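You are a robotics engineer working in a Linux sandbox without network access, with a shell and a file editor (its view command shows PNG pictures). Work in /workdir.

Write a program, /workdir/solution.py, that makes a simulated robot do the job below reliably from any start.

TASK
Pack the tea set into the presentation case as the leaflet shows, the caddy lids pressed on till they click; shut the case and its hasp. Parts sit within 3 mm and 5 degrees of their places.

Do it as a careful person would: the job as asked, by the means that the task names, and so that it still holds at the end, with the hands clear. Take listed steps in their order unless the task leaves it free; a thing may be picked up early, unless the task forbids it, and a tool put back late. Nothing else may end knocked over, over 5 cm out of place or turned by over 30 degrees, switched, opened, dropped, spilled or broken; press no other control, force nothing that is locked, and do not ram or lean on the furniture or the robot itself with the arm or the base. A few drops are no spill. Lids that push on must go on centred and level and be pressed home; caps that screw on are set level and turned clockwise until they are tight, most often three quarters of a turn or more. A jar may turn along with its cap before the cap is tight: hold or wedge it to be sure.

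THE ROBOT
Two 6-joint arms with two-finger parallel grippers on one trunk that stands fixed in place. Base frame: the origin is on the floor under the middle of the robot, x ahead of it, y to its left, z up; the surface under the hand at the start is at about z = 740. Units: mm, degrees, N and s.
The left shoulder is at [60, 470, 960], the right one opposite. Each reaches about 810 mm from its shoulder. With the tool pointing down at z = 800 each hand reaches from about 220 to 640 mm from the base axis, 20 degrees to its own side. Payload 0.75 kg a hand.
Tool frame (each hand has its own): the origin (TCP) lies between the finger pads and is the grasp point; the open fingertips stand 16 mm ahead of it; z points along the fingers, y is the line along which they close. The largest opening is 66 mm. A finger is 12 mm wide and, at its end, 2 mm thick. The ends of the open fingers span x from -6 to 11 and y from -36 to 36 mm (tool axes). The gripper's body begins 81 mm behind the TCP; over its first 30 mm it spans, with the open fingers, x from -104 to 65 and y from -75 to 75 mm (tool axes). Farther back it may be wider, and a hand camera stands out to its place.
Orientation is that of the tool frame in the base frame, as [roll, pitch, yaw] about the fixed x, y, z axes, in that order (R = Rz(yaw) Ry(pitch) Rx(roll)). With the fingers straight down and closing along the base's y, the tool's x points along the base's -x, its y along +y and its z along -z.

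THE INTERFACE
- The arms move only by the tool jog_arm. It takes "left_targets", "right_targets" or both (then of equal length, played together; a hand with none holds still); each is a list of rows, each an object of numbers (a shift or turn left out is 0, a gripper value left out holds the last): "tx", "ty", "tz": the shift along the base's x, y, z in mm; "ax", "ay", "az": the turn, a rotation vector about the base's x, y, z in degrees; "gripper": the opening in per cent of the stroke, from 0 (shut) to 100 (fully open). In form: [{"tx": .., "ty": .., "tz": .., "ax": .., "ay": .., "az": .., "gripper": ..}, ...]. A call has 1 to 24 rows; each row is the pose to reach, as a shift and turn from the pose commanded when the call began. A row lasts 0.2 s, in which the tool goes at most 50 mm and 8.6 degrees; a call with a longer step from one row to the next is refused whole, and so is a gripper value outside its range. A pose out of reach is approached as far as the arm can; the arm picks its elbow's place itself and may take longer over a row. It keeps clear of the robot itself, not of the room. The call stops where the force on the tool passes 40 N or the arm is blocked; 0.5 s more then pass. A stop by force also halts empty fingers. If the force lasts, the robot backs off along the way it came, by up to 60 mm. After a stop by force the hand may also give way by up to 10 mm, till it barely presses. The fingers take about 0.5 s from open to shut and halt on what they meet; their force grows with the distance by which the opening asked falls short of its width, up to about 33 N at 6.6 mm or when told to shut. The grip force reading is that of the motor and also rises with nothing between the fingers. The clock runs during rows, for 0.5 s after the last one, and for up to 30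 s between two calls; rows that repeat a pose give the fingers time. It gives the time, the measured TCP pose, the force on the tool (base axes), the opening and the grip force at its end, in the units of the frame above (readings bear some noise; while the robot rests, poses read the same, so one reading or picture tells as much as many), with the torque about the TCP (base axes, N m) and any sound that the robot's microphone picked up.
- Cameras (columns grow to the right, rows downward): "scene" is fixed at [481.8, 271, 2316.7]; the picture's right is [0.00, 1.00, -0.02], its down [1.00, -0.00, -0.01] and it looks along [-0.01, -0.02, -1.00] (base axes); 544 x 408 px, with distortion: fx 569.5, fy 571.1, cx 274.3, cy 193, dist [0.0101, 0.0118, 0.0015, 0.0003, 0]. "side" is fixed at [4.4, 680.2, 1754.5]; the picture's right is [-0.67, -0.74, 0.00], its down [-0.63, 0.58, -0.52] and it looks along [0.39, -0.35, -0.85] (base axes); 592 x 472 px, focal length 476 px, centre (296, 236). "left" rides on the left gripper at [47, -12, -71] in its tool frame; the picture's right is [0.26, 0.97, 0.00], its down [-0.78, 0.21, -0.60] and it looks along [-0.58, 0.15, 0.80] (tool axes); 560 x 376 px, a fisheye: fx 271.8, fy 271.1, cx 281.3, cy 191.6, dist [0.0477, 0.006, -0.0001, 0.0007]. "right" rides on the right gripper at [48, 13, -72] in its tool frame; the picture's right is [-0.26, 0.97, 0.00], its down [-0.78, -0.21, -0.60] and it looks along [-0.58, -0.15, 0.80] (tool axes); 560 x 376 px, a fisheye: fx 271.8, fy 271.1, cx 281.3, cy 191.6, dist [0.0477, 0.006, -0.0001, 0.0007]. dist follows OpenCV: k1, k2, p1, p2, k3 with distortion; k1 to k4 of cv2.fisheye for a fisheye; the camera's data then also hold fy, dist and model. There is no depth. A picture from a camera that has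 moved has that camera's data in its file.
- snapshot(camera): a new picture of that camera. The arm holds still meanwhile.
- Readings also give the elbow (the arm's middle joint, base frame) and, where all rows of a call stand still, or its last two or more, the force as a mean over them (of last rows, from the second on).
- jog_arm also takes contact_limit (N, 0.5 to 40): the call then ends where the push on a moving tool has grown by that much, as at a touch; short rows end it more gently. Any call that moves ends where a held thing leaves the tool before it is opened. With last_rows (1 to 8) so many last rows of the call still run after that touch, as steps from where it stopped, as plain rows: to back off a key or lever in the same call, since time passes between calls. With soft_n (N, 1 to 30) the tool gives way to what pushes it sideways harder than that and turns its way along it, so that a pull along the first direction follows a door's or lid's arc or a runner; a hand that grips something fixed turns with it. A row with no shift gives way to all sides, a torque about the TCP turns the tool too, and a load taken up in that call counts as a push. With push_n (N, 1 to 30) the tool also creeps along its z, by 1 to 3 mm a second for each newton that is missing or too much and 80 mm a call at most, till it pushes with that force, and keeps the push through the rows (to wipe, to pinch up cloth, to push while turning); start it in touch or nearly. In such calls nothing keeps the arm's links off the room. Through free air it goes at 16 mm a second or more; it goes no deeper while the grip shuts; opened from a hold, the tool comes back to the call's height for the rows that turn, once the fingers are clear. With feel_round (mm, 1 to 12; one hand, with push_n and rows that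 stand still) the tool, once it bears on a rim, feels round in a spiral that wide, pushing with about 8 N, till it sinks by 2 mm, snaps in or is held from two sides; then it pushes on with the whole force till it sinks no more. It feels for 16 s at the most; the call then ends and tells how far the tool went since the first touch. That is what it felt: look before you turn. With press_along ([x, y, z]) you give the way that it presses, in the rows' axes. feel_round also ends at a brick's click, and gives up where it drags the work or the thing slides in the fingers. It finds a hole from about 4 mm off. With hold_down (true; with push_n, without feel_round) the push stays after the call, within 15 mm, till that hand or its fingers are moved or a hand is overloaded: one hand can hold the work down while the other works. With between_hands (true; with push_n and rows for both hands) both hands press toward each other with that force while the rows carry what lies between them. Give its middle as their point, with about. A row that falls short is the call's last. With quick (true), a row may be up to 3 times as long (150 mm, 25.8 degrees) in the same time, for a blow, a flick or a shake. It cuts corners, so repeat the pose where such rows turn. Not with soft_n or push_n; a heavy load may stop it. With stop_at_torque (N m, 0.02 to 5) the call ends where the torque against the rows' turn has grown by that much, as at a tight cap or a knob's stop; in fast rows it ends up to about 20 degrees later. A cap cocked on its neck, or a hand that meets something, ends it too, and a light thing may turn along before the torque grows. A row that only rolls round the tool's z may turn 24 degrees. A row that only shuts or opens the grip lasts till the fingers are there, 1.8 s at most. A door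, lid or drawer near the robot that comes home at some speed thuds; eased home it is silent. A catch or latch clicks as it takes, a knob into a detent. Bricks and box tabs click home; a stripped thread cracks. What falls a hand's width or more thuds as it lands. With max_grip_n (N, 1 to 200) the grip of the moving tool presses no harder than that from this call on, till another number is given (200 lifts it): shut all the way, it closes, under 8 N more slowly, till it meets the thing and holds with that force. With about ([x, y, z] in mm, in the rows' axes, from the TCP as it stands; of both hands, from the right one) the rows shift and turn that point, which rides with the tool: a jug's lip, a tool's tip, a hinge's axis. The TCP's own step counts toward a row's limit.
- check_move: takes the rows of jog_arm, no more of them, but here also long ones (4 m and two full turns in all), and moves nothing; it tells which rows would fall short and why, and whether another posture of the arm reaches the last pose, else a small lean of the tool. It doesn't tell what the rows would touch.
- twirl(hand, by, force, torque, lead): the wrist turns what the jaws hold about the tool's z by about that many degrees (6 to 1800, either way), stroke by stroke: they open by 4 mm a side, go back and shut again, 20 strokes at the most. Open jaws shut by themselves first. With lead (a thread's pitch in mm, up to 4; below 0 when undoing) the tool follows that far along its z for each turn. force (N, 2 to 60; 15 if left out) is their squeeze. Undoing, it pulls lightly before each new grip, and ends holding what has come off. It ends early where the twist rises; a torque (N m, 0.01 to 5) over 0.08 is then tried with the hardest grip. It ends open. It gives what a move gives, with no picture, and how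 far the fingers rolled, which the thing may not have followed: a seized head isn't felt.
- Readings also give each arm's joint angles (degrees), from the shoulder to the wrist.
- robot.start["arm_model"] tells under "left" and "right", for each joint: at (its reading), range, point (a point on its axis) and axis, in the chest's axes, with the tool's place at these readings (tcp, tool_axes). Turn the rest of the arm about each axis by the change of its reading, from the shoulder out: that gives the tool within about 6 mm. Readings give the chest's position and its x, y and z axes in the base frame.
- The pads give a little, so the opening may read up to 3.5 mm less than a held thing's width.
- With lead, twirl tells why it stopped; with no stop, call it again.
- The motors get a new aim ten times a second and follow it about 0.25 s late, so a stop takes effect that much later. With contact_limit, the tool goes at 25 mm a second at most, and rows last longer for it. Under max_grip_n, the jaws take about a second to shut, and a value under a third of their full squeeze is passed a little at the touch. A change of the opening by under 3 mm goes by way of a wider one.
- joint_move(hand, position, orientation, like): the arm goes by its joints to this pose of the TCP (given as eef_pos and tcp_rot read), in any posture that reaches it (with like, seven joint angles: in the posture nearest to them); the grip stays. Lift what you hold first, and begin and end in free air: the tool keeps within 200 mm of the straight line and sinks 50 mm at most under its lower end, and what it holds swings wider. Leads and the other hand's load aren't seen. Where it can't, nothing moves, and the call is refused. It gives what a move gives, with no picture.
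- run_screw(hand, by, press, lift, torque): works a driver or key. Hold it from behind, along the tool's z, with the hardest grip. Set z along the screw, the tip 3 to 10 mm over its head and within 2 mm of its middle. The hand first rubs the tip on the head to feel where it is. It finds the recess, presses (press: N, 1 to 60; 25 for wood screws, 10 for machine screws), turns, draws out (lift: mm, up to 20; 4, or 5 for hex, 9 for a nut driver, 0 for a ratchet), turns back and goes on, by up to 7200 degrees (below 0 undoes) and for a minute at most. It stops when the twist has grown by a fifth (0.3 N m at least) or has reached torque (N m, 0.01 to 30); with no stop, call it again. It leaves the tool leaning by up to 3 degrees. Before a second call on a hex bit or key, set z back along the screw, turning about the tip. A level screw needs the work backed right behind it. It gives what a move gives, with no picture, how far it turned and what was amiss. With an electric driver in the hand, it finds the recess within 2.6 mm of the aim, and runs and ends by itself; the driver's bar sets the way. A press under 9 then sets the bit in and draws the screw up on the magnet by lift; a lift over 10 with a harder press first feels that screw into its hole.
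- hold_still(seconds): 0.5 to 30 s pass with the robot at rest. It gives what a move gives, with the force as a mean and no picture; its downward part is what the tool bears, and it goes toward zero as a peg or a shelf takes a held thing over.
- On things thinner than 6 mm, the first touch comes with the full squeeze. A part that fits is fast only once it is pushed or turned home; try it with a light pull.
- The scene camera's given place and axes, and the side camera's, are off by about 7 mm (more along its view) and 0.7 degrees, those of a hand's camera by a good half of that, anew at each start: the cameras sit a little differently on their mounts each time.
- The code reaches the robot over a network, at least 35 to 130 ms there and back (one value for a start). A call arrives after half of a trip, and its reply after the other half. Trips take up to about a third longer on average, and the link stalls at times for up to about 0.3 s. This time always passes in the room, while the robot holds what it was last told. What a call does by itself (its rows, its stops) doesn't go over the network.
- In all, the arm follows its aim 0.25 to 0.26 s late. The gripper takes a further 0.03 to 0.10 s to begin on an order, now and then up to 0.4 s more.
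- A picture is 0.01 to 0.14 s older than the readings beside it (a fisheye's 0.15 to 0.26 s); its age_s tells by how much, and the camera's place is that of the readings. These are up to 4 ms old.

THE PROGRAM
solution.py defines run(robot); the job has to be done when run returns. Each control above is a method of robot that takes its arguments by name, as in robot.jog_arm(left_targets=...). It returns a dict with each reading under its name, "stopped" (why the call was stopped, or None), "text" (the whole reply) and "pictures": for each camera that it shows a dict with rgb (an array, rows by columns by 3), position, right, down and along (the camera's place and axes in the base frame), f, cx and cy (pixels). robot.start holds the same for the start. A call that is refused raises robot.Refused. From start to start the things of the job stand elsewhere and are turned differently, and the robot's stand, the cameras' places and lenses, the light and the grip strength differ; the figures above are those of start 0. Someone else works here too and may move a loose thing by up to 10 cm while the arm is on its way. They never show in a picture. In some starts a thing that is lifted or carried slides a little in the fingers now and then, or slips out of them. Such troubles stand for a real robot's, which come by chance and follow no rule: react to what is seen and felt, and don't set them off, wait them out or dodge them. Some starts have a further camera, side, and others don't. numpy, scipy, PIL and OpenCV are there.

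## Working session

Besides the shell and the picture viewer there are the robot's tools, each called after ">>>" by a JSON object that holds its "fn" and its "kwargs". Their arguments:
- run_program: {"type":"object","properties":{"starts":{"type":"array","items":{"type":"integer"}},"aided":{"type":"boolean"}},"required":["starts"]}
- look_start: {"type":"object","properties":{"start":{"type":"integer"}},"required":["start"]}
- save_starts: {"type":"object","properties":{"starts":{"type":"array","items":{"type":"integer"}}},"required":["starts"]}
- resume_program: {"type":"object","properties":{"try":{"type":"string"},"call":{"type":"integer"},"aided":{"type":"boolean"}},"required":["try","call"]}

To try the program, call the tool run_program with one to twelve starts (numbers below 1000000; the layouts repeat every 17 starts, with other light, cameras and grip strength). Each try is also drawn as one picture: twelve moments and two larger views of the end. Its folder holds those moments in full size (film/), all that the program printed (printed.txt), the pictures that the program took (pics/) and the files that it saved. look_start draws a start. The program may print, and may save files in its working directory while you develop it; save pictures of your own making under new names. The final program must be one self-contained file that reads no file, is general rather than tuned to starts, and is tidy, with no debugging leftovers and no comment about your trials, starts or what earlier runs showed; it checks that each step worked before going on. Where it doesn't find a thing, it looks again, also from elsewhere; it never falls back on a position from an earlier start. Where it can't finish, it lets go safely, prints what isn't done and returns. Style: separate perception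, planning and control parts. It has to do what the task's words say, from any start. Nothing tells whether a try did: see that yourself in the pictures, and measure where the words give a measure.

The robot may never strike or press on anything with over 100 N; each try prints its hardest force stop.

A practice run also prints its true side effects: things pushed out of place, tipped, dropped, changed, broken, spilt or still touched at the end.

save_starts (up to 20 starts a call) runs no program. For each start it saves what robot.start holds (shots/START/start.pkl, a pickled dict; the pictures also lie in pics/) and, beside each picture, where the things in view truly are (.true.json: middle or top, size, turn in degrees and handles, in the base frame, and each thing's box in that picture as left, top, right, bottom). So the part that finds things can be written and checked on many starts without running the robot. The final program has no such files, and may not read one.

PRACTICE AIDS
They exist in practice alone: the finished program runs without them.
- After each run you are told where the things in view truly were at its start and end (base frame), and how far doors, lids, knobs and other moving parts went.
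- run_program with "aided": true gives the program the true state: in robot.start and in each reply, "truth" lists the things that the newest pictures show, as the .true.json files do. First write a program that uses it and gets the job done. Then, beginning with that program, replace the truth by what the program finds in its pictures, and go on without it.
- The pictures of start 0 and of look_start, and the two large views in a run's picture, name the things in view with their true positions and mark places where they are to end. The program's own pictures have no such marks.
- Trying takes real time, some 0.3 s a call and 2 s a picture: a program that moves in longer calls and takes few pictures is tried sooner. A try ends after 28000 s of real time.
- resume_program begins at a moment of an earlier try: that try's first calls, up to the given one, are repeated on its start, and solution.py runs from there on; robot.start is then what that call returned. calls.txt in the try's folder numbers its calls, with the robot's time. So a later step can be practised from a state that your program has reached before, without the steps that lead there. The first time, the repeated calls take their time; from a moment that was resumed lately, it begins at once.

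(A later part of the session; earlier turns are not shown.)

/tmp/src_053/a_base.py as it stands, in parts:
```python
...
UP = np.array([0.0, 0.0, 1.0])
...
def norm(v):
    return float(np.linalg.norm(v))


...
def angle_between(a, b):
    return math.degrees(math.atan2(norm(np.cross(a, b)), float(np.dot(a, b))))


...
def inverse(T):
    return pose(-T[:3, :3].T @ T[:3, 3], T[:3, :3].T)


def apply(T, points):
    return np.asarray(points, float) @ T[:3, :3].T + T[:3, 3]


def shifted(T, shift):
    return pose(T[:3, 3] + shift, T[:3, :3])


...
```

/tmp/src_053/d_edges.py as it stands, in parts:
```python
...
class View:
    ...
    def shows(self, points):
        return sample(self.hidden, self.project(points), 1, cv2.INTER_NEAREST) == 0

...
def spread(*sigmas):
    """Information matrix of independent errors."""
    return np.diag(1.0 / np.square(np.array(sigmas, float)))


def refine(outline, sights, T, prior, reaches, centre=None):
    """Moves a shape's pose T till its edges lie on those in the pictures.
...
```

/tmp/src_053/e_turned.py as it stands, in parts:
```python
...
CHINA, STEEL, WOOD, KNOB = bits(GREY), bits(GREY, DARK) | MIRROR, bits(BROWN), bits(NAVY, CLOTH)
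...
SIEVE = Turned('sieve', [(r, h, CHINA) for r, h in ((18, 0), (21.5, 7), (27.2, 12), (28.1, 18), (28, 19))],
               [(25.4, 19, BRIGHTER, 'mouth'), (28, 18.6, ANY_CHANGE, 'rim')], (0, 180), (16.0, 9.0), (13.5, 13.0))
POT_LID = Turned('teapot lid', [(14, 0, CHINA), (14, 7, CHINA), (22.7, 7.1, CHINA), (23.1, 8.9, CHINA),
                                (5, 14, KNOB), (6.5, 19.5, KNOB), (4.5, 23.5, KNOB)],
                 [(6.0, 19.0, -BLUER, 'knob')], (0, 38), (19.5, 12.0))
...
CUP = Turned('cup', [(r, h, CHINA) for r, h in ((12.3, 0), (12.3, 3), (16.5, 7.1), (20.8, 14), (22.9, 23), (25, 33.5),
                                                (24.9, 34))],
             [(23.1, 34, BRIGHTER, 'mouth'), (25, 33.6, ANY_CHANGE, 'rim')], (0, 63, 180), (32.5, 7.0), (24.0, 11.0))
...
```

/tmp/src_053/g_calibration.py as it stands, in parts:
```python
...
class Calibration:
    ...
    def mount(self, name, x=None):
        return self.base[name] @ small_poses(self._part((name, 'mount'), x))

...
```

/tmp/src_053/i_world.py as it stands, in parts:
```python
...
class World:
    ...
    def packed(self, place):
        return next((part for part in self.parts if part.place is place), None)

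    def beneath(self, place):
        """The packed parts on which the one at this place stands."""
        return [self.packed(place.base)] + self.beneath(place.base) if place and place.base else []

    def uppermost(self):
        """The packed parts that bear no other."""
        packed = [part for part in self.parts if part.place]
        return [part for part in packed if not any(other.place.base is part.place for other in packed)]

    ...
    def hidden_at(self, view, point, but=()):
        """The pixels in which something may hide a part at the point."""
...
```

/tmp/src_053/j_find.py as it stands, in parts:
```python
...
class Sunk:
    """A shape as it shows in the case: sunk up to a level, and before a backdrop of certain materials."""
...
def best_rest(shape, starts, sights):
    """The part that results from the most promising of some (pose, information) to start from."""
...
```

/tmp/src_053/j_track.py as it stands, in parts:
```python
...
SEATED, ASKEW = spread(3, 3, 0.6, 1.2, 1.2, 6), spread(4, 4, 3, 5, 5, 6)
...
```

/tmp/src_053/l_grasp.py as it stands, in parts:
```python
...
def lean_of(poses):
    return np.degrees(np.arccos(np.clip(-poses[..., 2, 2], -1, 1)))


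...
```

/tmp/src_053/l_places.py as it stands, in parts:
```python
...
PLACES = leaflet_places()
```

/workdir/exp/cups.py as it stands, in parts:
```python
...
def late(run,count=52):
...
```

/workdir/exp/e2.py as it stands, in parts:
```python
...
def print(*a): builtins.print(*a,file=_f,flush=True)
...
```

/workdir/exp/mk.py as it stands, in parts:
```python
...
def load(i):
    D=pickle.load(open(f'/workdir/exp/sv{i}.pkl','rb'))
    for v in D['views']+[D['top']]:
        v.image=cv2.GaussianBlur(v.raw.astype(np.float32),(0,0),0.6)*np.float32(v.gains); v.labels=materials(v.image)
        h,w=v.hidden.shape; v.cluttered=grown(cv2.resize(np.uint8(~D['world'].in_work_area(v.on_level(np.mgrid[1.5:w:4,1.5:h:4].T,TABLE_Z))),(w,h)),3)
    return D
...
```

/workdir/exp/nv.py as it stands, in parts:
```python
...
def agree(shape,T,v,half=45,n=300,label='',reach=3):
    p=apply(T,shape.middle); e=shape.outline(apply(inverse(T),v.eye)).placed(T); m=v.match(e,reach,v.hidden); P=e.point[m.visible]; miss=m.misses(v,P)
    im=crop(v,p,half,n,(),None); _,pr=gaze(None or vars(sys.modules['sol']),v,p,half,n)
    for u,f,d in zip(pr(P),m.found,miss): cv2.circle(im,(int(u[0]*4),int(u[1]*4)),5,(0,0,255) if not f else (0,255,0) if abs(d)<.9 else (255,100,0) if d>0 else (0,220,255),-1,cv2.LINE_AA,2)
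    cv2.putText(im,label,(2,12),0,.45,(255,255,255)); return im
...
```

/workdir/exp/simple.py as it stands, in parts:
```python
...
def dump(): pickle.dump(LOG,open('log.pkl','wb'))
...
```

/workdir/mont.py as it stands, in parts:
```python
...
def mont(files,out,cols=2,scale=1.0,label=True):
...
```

```bash
cd /workdir && grep -n "class Sunk" -A28 src/*.py | cut -d- -f3- ; grep -n "def merit_of" -A22 src/j_find.py; grep -n "SEEN" src/j_find.py | head -3; cat > exp/cups2.py <<'E'
from cups import *
from nv import agree
job,views=late('055_start133'); W=job.world; V={v.n:v for v in views}
pl=PLACES[16]; part=W.packed(pl); ims=[]
for ns in [(811,),(843,),(845,),(837,),(843,845),(811,843,845),(811,837,840,843,845)]:
    sights=[(V[n],W.hidden_at(V[n],part.top,[part]+W.beneath(pl))) for n in ns]
    for name,prior in (('seated',SEATED),('askew',ASKEW),('loose',spread(8,8,4,15,15,6))):
        sh=Sunk(CUP,pl.sunk+1,0); seen=best_rest(sh,[(part.T,prior)],sights)
        T=inverse(W.case)@seen.T
        print(ns,name,'%.2f'%seen.merit,'foot',T[:3,3]-pl.T[:3,3],'top',apply(T,UP*34)-apply(pl.T,UP*34),'tilt %.1f'%seen.tilt)
        if len(ns)==5: ims+=[agree(sh,seen.T,V[n],40,300,'%d %s'%(n,name)) for n in ns]
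mont(ims,'v/a.png',5,1)
E
./py exp/cups2.py
```

```text
src/j_find.py:15:class Sunk:
    """A shape as it shows in the case: sunk up to a level, and before a backdrop of certain materials."""

    def __init__(self, shape, level, backdrop):
        self.shape, self.level, self.backdrop = shape, level, backdrop
        self.middle, self.grips, self.core = shape.middle, shape.grips, self

    def outline(self, eye):
        edges = self.shape.outline(eye)
        edges.inside = edges.inside & ~self.backdrop
        return edges[edges.point[:, 2] > self.level]


class Footprints:
    """What some views show just above the ground, in the cells of a grid."""
    cell = 3.0

    def __init__(self, world, views, low, high):
        self.world, self.views = world, views
        axes = [np.arange(a, b, self.cell) for a, b in zip(low, high)]
        grid = np.stack(np.meshgrid(*axes, [0.0], indexing='ij'), -1)
        self.shape, self.points = grid.shape[:2], grid.reshape(-1, 3)
        self.points[:, 2] = world.ground(self.points) + 7.0
        self.open = world.in_work_area(self.points)
        self.pixels = [view.project(self.points) for view in views]
        self.labels = np.array([sample(view.labels, uv, DARK, cv2.INTER_NEAREST)
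                                for view, uv in zip(views, self.pixels)])
        distances = np.array([np.linalg.norm(self.points - view.eye, axis=1) for view in views])
        self.weights = np.float32(np.clip(330.0 / distances, 0, 1) ** 2 * (distances < 520.0))
203:def merit_of(shape, T, sights):
204-    """The share of the shape's edges that the pictures have, where each view may be a little off."""
205-    fits = [refine(shape.outline, [sight], T, SLIDING, (3, 2)) for sight in sights]
206-    return sum(fit.agreeing for fit in fits) / (sum(fit.visible for fit in fits) + 10.0)
207-
208-
209-def best_rest(shape, starts, sights):
210-    """The part that results from the most promising of some (pose, information) to start from."""
211-    def fitted(shape, T, prior):
212-        reaches = (7, 5, 4, 3, 2) if sights[0][0].scale_at(T[:3, 3]) > 1.3 else (4, 3, 2)
213-        T = refine(shape.outline, sights, T, prior, (12, 9, 9, 7, 5) * (prior is CAUGHT) + reaches).T
214-        return Part(shape, T, merit_of(shape, T, sights) + 0.04 * (T[2, 2] > 0.999)), prior
215-
216-    part, prior = max((fitted(shape.core, *start) for start in starts), key=lambda fit: fit[0].merit)
217-    return fitted(shape, aim_teapot(part.T, sights), prior)[0] if shape is TEAPOT else part
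218-
219-
220-def swivelled(part, sights):
221-    """The part; if it lies on its side and fits only fairly, turned about its middle to where it fits best."""
222-    if not (is_lying(part.T) and 0.3 < part.merit < SURE):
223-        return part
224-    shape, shifts, guesses = part.shape, disc(3.0, 1.5), []
225-    for tilt in [part.tilt] + [tilt for tilt in shape.tilts if tilt % 180 and abs(tilt - part.tilt) > 4.0]:
9:SEEN, WELL_SEEN, SURE = 0.45, 0.53, 0.7  # shares of a part's edges that the pictures bear out
279:            if not has_its_top(part, best) or see_packed(world, best, part, part.place).merit < SEEN:
290:    for source, least in ((footprints.spots(0.3), 0.0), (covered_spots(world, footprints.views), WELL_SEEN),
(811,) seated 0.63 foot [-1.2 -0.   0. ] top [-0.9 -0.   0. ] tilt 0.5
(811,) askew 0.72 foot [-4.2  1.4  1.9] top [0.  0.3 1.6] tilt 7.4
(811,) loose 0.77 foot [-5.8  2.8  3.2] top [0.5 0.4 2.5] tilt 11.5
(843,) seated 0.62 foot [-0.6  0.6 -0.1] top [-0.2  0.3 -0.1] tilt 0.7
(843,) askew 0.69 foot [-3.6  2.  -0.2] top [ 0.   0.4 -0.4] tilt 6.6
(843,) loose 0.77 foot [-6.   2.4  1.6] top [ 0.1 -0.1  1. ] tilt 11.2
(845,) seated 0.53 foot [-0.4  0.  -0.1] top [-0.2 -0.1 -0.1] tilt 0.5
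(845,) askew 0.56 foot [-2.3  1.1  1.1] top [0.1 0.1 1. ] tilt 4.5
(845,) loose 0.71 foot [-5.   1.9  1.8] top [0.9 0.3 1.3] tilt 10.3
(837,) seated 0.60 foot [-1.  -0.2 -0. ] top [-0.8 -0.1 -0. ] tilt 0.4
(837,) askew 0.68 foot [-4.3  0.9  0.1] top [ 0.2  0.1 -0.2] tilt 7.7
(837,) loose 0.74 foot [-6.6  1.8  2. ] top [ 0.  -0.5  1.3] tilt 11.9
(843, 845) seated 0.60 foot [-0.7  0.4  0. ] top [-0.2 -0.   0. ] tilt 1.1
(843, 845) askew 0.73 foot [-5.2  1.5  1. ] top [ 0.1 -0.   0.6] tilt 9.4
(843, 845) loose 0.78 foot [-6.1  1.9  1.2] top [ 0.2 -0.   0.6] tilt 11.2
(811, 843, 845) seated 0.64 foot [-1.6  0.4  0.4] top [-0.5  0.1  0.4] tilt 1.8
(811, 843, 845) askew 0.79 foot [-5.8  1.9  1.5] top [ 0.1 -0.   0.9] tilt 10.6
(811, 843, 845) loose 0.79 foot [-6.5  2.1  1.5] top [ 0.2 -0.1  0.8] tilt 11.9
(811, 837, 840, 843, 845) seated 0.60 foot [-2.2  0.4  0.5] top [-0.5  0.   0.4] tilt 2.9
(811, 837, 840, 843, 845) askew 0.77 foot [-6.1  2.   1.5] top [ 0.1 -0.1  0.9] tilt 11.1
(811, 837, 840, 843, 845) loose 0.77 foot [-6.4  2.2  1.6] top [ 0.2 -0.1  0.8] tilt 11.8
```

View /workdir/v/a.png

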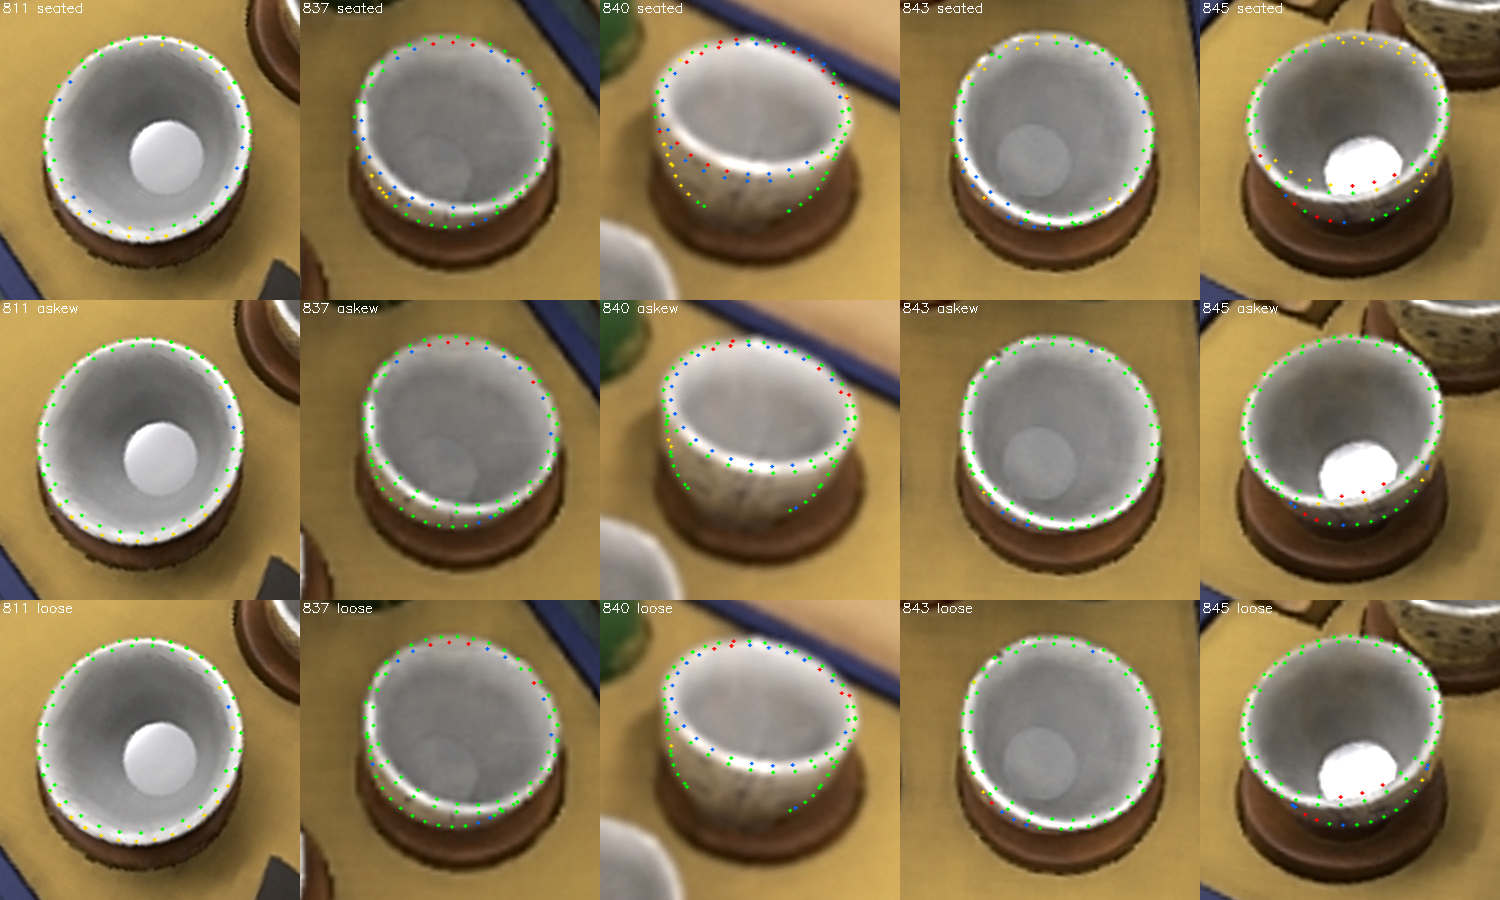

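```bash
cd /workdir && cat > exp/cups3.py <<'E'
from cups import *
LOOSE=spread(8,8,4,15,15,6)
out=[]
for s in sys.argv[1:]:
    job,views=late('055_start'+s); W=job.world
    for pl in [p.place for p in W.uppermost()]:
        part=W.packed(pl)
        for v in views[-24:] if pl.shape is not CUP else views:
            if v.astray or not v.shows(apply(part.T,part.shape.body[-18:])).mean()>0.8 or norm(v.eye-part.top)>330 or norm(v.eye-part.top)<135: continue
            sights=[(v,W.hidden_at(v,part.top,[part]+W.beneath(pl)))]
            sh=Sunk(part.shape,pl.sunk+1 if pl.sunk else -1,CHINA if part.shape in (POT_LID,SIEVE) else 0)
            a=best_rest(sh,[(part.T,SEATED)],sights)
            if a.merit<0.5: continue
            b=best_rest(sh,[(a.T,LOOSE)],sights)
            T=inverse(W.case)@b.T; e=apply(inverse(W.case),v.eye)-apply(pl.T,UP*part.shape.height)
            out.append((int(s),pl.name,v.n,angle_between(e,UP),norm(e),a.merit,b.merit,b.tilt,*(apply(T,part.shape.middle)-apply(pl.T,part.shape.middle)),*(apply(inverse(W.case),a.middle)-apply(pl.T,part.shape.middle))))
pickle.dump(out,open('/tmp/c3_%s.pkl'%sys.argv[1],'wb'))
E
./py exp/cups3.py 132 133 135 136 137 138 & ./py exp/cups3.py 139 140 141 142 143 144; wait
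cat > /tmp/s.py <<'E'
import pickle,numpy as np,collections
np.set_printoptions(precision=1,suppress=True,linewidth=220)
R=pickle.load(open('/tmp/c3_132.pkl','rb'))+pickle.load(open('/tmp/c3_139.pkl','rb'))
G=collections.defaultdict(list)
for r in R: G[r[1],r[0]].append(r[2:])
for k in sorted(G):
    A=np.array(G[k])
    if k[0].startswith('cup'): print(k,len(A),'tilts',np.round(A[:,5]).astype(int)[-14:],'seated pos',np.median(A[-5:,9:11],0))
for name in sorted({k[0] for k in G}):
    A=np.array([r[2:] for r in R if r[1]==name and r[:2]!=(133,'cup 4')])
    print(name,len(A),'tilt pct 50/90/97/100',np.percentile(A[:,5],[50,90,97,100]),'gain',np.round(100*np.percentile(A[:,4]-A[:,3],[50,90,97,100])))
E
python3 /tmp/s.py
```

```text
('cup 1', 132) 4 tilts [5 5 3 1] seated pos [0.6 0.2]
('cup 1', 133) 6 tilts [2 0 1 1 2 1] seated pos [ 0.6 -1.2]
('cup 1', 135) 13 tilts [0 1 1 1 1 1 0 1 2 0 1 2 1] seated pos [1.2 1.4]
('cup 1', 136) 6 tilts [2 2 1 1 1 1] seated pos [0.2 1.6]
('cup 1', 137) 2 tilts [1 1] seated pos [-0.7 -1. ]
('cup 1', 138) 4 tilts [1 1 1 1] seated pos [ 1.2 -1.7]
('cup 1', 139) 5 tilts [1 1 1 1 0] seated pos [-1. -1.]
('cup 1', 140) 11 tilts [1 0 1 1 1 1 1 1 2 1 1] seated pos [-0.2 -0.4]
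('cup 1', 141) 3 tilts [1 1 2] seated pos [-0.2 -0. ]
('cup 1', 142) 4 tilts [1 1 1 0] seated pos [ 1.6 -0.7]
('cup 1', 143) 5 tilts [1 0 0 0 0] seated pos [0.3 0.3]
('cup 1', 144) 10 tilts [1 1 0 1 1 0 1 1 1 1] seated pos [0.5 1.5]
('cup 2', 132) 7 tilts [1 1 1 0 2 2 1] seated pos [1.2 0.4]
('cup 2', 133) 13 tilts [1 1 1 1 0 1 1 1 1 1 1 1 0] seated pos [-0.4  0.6]
('cup 2', 135) 4 tilts [1 2 3 1] seated pos [0.8 1.2]
('cup 2', 136) 9 tilts [1 3 1 2 2 0 2 2 0] seated pos [0.9 1.9]
('cup 2', 137) 4 tilts [0 1 2 1] seated pos [-0.5  0.9]
('cup 2', 138) 10 tilts [1 0 1 1 1 1 1 1 1 1] seated pos [ 0.1 -0.5]
('cup 2', 139) 3 tilts [2 2 1] seated pos [-0.6  0.3]
('cup 2', 140) 5 tilts [5 5 1 6 5] seated pos [-1.2  0.5]
('cup 2', 141) 4 tilts [0 1 1 0] seated pos [-0.7  0.5]
('cup 2', 142) 8 tilts [1 0 0 0 1 1 1 0] seated pos [-0.2 -0.4]
('cup 2', 143) 4 tilts [1 1 1 1] seated pos [-1.3  0.2]
('cup 2', 144) 10 tilts [1 1 1 1 1 0 1 1 1 1] seated pos [-1.5  1. ]
('cup 3', 132) 6 tilts [1 1 1 1 1 1] seated pos [-0.3 -0.4]
('cup 3', 133) 6 tilts [2 2 1 0 1 0] seated pos [0.6 1. ]
('cup 3', 135) 7 tilts [1 1 2 4 2 1 0] seated pos [1.4 1.2]
('cup 3', 136) 5 tilts [1 0 2 0 1] seated pos [0.5 0.6]
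('cup 3', 137) 5 tilts [1 0 1 1 1] seated pos [0.1 0.4]
('cup 3', 138) 13 tilts [0 1 0 1 1 0 1 1 1 1 1 2 1] seated pos [0.5 0.9]
('cup 3', 139) 6 tilts [0 1 2 1 1 1] seated pos [-1.   1.3]
('cup 3', 140) 7 tilts [1 1 1 1 0 1 1] seated pos [-0.6  0.4]
('cup 3', 141) 3 tilts [1 0 1] seated pos [ 0.2 -0.1]
('cup 3', 142) 8 tilts [1 1 1 1 1 1 1 1] seated pos [-0.3 -1.5]
('cup 3', 143) 4 tilts [2 1 1 1] seated pos [-1.4  0.1]
('cup 3', 144) 8 tilts [1 1 2 1 1 1 1 1] seated pos [1.1 0.8]
('cup 4', 132) 9 tilts [1 1 1 1 1 0 3 1 0] seated pos [ 0.  -0.5]
('cup 4', 133) 4 tilts [11 12 12 11] seated pos [-0.7 -0. ]
('cup 4', 135) 8 tilts [0 1 0 1 1 0 2 1] seated pos [0.5 1.5]
('cup 4', 136) 5 tilts [2 2 2 0 1] seated pos [-1.7  0.4]
('cup 4', 137) 2 tilts [1 1] seated pos [ 1.2 -0.7]
('cup 4', 138) 19 tilts [1 0 1 1 1 1 1 1 1 1 2 2 0 1] seated pos [2.8 1.2]
('cup 4', 139) 1 tilts [1] seated pos [-1.3  0.4]
('cup 4', 140) 2 tilts [1 3] seated pos [0.5 1.5]
('cup 4', 141) 5 tilts [1 1 0 1 0] seated pos [-0.5  1.9]
('cup 4', 142) 5 tilts [1 1 0 1 1] seated pos [-1.   0.5]
('cup 4', 143) 5 tilts [1 0 1 0 0] seated pos [-2.   0.3]
('cup 4', 144) 2 tilts [1 1] seated pos [ 1.3 -0.3]
cup 1 73 tilt pct 50/90/97/100 [0.8 1.7 3.2 5.1] gain [0. 2. 3. 5.]
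cup 2 81 tilt pct 50/90/97/100 [0.9 2.2 5.  6.3] gain [ 0.  3.  5. 16.]
cup 3 78 tilt pct 50/90/97/100 [0.8 1.6 2.  4.3] gain [ 1.  2.  3. 15.]
cup 4 63 tilt pct 50/90/97/100 [0.9 1.6 2.5 2.6] gain [0. 1. 1. 2.]
green lid 58 tilt pct 50/90/97/100 [1.  2.2 2.9 3.2] gain [0. 2. 2. 4.]
red lid 81 tilt pct 50/90/97/100 [1.1 2.2 3.2 4.8] gain [0. 2. 3. 3.]
scoop 34 tilt pct 50/90/97/100 [1.6 4.7 5.3 5.3] gain [-0.  1.  3.  4.]
sieve 88 tilt pct 50/90/97/100 [0.3 0.8 1.4 3. ] gain [0. 1. 1. 2.]
teapot lid 75 tilt pct 50/90/97/100 [1.9 2.6 2.8 4.1] gain [1. 3. 5. 7.]
```

```bash
cd /workdir && grep -n "^LIFT\|LIFT *[,=]\|HOVER *[,=]" src/*.py | head -3; grep -n "def stop_height" -A14 src/l_grasp.py; grep -n "def way_in" -A25 src/l_grasp.py; cat > exp/cups4.py <<'E'
from cups import *
from nv import agree
LOOSE=spread(8,8,6,15,15,6); ims=[]
for s,k in [(int(a.split(':')[0]),int(a.split(':')[1])) for a in sys.argv[1:]]:
    job,views=late('055_start%d'%s,60); W=job.world; pl=PLACES[12+k]; part=W.packed(pl); C=job.rig.calibration
    for v in views:
        tool=v.T@inverse(C.mount(v.side)); d=tool[:3,3]-part.top
        if norm(d[:2])>30 or d[2]>90: continue
        best=None
        for lift in (0,d[2]-6,d[2],d[2]+6,d[2]+12):
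            T=shifted(part.T,UP*lift); sights=[(v,v.hidden)]
            f=refine(CUP.outline,sights,T,LOOSE,(14,10,7,5,4,3,2,2))
            if not best or f.support>best.support: best=f
        if best.support<.45: continue
        T=inverse(W.case)@best.T; H=inverse(tool)@best.T
        print(s,k,v.n,v.side,'sup %.2f'%best.support,'foot',T[:3,3]-pl.T[:3,3],'top',apply(T,UP*34)-apply(pl.T,UP*34),'tilt %.1f'%angle_between(T[:3,2],UP),'lean %.0f'%lean_of(tool),'axis in tool',np.degrees(H[:2,2]),'rim in tool',apply(H,UP*32.5))
        ims.append(agree(CUP,best.T,v,45,300,'%d %d'%(s,v.n)))
mont(ims,'v/a.png',5,1)
E
./py exp/cups4.py 133:4 140:2 132:1 138:4
```

```text
src/l_grasp.py:6:HOVER, LIFT, OPEN_PLAY, RELEASE_PLAY = 62.0, 22.0, 14.0, 7.0
src/l_grasp.py:28:    righting = np.maximum(lean_of(poses) - 42.0, 0.0)[..., None] * min(distance / HOVER, 1.0)
src/l_grasp.py:62:                                    (40.0, others, slice(None)), (HOVER, ground + others, slice(None))):
304:def stop_height(arm, target):
305-    """How high over its seat the arm's load hangs when it is seated or the fingertips are about to meet the rim."""
306-    up = target.T[2, :3]
307-    tips = (apply(inverse(arm.hold), hand_balls(arm.gap)[:, :3]) @ up).min() - (arm.load.shape.body @ up).min()
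308-    return max(target.sunk + 0.4 - tips, 0.0) if target.sunk or not target.place else 0.0
309-
310-
311-def way_in(rig, arm, seat, target):
312-    """The tool's poses that take its load from just over the rim to just under it.
313-
314-    A part with a sharp foot goes in tipped: its low edge dips past the rim and slides to the wall; then it is righted.
315-    In a well the low edge leads; a lid that goes over a neck trails it.
316-    """
317-    shape, foot = arm.load.shape, apply(seat, arm.hold[:3, 3])
318-    lowest = stop_height(arm, target) - target.entry
311:def way_in(rig, arm, seat, target):
312-    """The tool's poses that take its load from just over the rim to just under it.
313-
314-    A part with a sharp foot goes in tipped: its low edge dips past the rim and slides to the wall; then it is righted.
315-    In a well the low edge leads; a lid that goes over a neck trails it.
316-    """
317-    shape, foot = arm.load.shape, apply(seat, arm.hold[:3, 3])
318-    lowest = stop_height(arm, target) - target.entry
319-
320-    def posed(way, tilt, shift, height):
321-        tipped = turned_about(seat, foot, turn(np.cross(UP, way) * (tilt if target.sunk else -tilt)))
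322-        return shifted(tipped, way * shift + UP * (target.entry + max(height, lowest)))
323-
324-    way = unit(np.cross(seat[:3, 1], UP))
325-    if target.place and shape in SHARP_FEET:
326-        tilt, ways = SHARP_FEET[shape], [way, -way]
327-        balls, solids = hand_balls(arm.gap), rig.world.obstacles([arm.load])
328-        rooms = [min(arm_room(arm.linkage, [posed(way, tilt, -2.0, 5.0), posed(way, tilt, 2.5, -1.0)],
329-                              balls[balls[:, 2] < 0.0], solids).min(), 8.0)
330-                 + way @ bearing(arm.linkage.azimuth(foot)) for way in ways]
331-        way = ways[np.argmax(rooms)]
332-        say('   way', way, np.round(rooms, 1))  #DEV
333-        if max(rooms) > -1.0:
334-            return [posed(way, *step) for step in ((tilt, -2.0, 5.5), (tilt, -2.0, -2.0), (tilt, 2.8, -4.0),
335-                                                   (0.0, 1.5, -5.5), (0.0, 0.0, -7.0))]
336-    return [posed(way, 0.0, 0.0, 3.0), posed(way, 0.0, 0.0, -7.0)]
133 4 803 right sup 0.77 foot [-5.9  4.4 22.4] top [ 0.6  3.8 21.8] tilt 11.1 lean 33 axis in tool [23.9 -6.9] rim in tool [ 1.9 -0.   6. ]
140 2 461 right sup 0.63 foot [ 1.4  2.4 13.8] top [ 0.5  1.  13.7] tilt 2.8 lean 30 axis in tool [29.6 -2.3] rim in tool [7.8 0.7 4.5]
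140 2 463 right sup 0.63 foot [ 1.4 -0.1 -1. ] top [ 0.7 -1.5 -1. ] tilt 2.6 lean 30 axis in tool [29. -2.] rim in tool [7.8 0.8 4.4]
140 2 585 right sup 0.74 foot [-1.8  1.6 31.9] top [-1.7  1.3 31.9] tilt 0.5 lean 30 axis in tool [-28.3   0.6] rim in tool [ 2.1 -0.3  7.6]
140 2 587 right sup 0.78 foot [-0.5  0.2 14. ] top [-0.7  0.3 14. ] tilt 0.2 lean 30 axis in tool [-28.9   0.7] rim in tool [2.6 0.  6.7]
132 1 532 left sup 0.62 foot [ 0.6  1.8 27.4] top [-0.   1.6 27.4] tilt 1.0 lean 0 axis in tool [1.2 0.3] rim in tool [1.1 0.1 7.6]
132 1 534 left sup 0.64 foot [ 0.4  1.8 16. ] top [-0.3  0.9 16. ] tilt 1.9 lean 1 axis in tool [ 2.6 -0.2] rim in tool [0.9 0.3 7.8]
132 1 540 left sup 0.82 foot [-0.8 -1.5  1. ] top [1.3 0.6 0.9] tilt 5.1 lean 3 axis in tool [-2.4 -0.8] rim in tool [-1.   0.1 70.1]
138 4 673 right sup 0.72 foot [-0.6 -0.4 28.9] top [-0.3 -0.5 28.9] tilt 0.6 lean 10 axis in tool [-9.2  0.2] rim in tool [ 1.4 -0.3  7.3]
138 4 675 right sup 0.74 foot [ 2.1  1.4 15.3] top [ 2.3  1.4 15.3] tilt 0.3 lean 10 axis in tool [-9.6  0.1] rim in tool [ 1.7 -0.1  6.7]
138 4 688 right sup 0.83 foot [2.8 1.2 0.2] top [2.3 1.7 0.2] tilt 1.2 lean 9 axis in tool [-10.3   0.1] rim in tool [-1.9  0.1 64. ]
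138 4 694 right sup 0.79 foot [2.4 0.8 0.7] top [1.9 1.6 0.7] tilt 1.5 lean 10 axis in tool [-11.1  -0.7] rim in tool [ 2.8  1.7 66.7]
138 4 696 right sup 0.82 foot [1.8 1.2 0.1] top [1.7 1.8 0.1] tilt 1.0 lean 10 axis in tool [-10.3  -0.6] rim in tool [ 1.8  0.2 24.2]
138 4 702 right sup 0.76 foot [ 0.8  2.4 15.3] top [ 1.6  1.8 15.3] tilt 1.7 lean 11 axis in tool [-8.8 -0.1] rim in tool [ 2.9 -0.4  9.4]
138 4 712 right sup 0.83 foot [ 3.5 -0.6  0.7] top [3.1 0.3 0.7] tilt 1.7 lean 11 axis in tool [-12.1  -0.7] rim in tool [ 5.8  0.9 71. ]
138 4 718 right sup 0.84 foot [ 3.1 -0.7  0.8] top [2.7 0.1 0.7] tilt 1.6 lean 10 axis in tool [-11.4  -0.4] rim in tool [ 3.2  1.2 66.6]
138 4 721 right sup 0.80 foot [ 2.6  0.2 -0.4] top [ 2.5  0.5 -0.4] tilt 0.5 lean 10 axis in tool [-10.3  -0.4] rim in tool [ 2.5  2.4 23.9]
138 4 728 right sup 0.75 foot [ 0.7  3.3 16.8] top [ 1.5  3.  16.8] tilt 1.4 lean 10 axis in tool [-8.7 -0.7] rim in tool [ 0.9 -0.   7.6]
138 4 734 right sup 0.81 foot [3.  0.4 0.3] top [2.5 0.9 0.3] tilt 1.2 lean 9 axis in tool [-10.   -0.7] rim in tool [ 0.6  0.8 68.4]
138 4 740 right sup 0.80 foot [2.7 0.6 0.2] top [2.3 1.1 0.2] tilt 1.1 lean 9 axis in tool [-10.4  -0.3] rim in tool [ 1.2  2.  67.2]
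138 4 742 right sup 0.80 foot [ 2.4  0.6 -0.2] top [ 2.3  1.1 -0.2] tilt 0.8 lean 9 axis in tool [-9.9 -0.8] rim in tool [ 2.   1.5 25.1]
138 4 748 right sup 0.74 foot [ 0.8  4.4 16.4] top [ 1.8  3.1 16.4] tilt 2.8 lean 10 axis in tool [-7.1 -0. ] rim in tool [ 1.8 -0.1  8.6]
138 4 757 right sup 0.80 foot [2.7 1.7 0.4] top [2.1 2.4 0.4] tilt 1.6 lean 9 axis in tool [-10.1  -0.6] rim in tool [ 3.6  0.6 71.6]
138 4 764 right sup 0.80 foot [2.5 1.7 0.5] top [2.  2.5 0.5] tilt 1.6 lean 9 axis in tool [-10.7  -0.5] rim in tool [ 1.8  0.8 66.9]
138 4 766 right sup 0.77 foot [ 1.6  1.9 -0. ] top [ 1.6  2.4 -0. ] tilt 0.8 lean 9 axis in tool [-9.8 -0.9] rim in tool [ 2.4  1.7 24.2]
138 4 773 right sup 0.78 foot [ 1.   2.4 17.8] top [ 1.7  2.5 17.8] tilt 1.2 lean 10 axis in tool [-9.3 -1.3] rim in tool [1.6 0.  8.3]
138 4 779 right sup 0.81 foot [3.9 0.6 0.4] top [3.3 1.1 0.3] tilt 1.5 lean 9 axis in tool [-10.4  -0.8] rim in tool [ 1.1  1.1 69.7]
```

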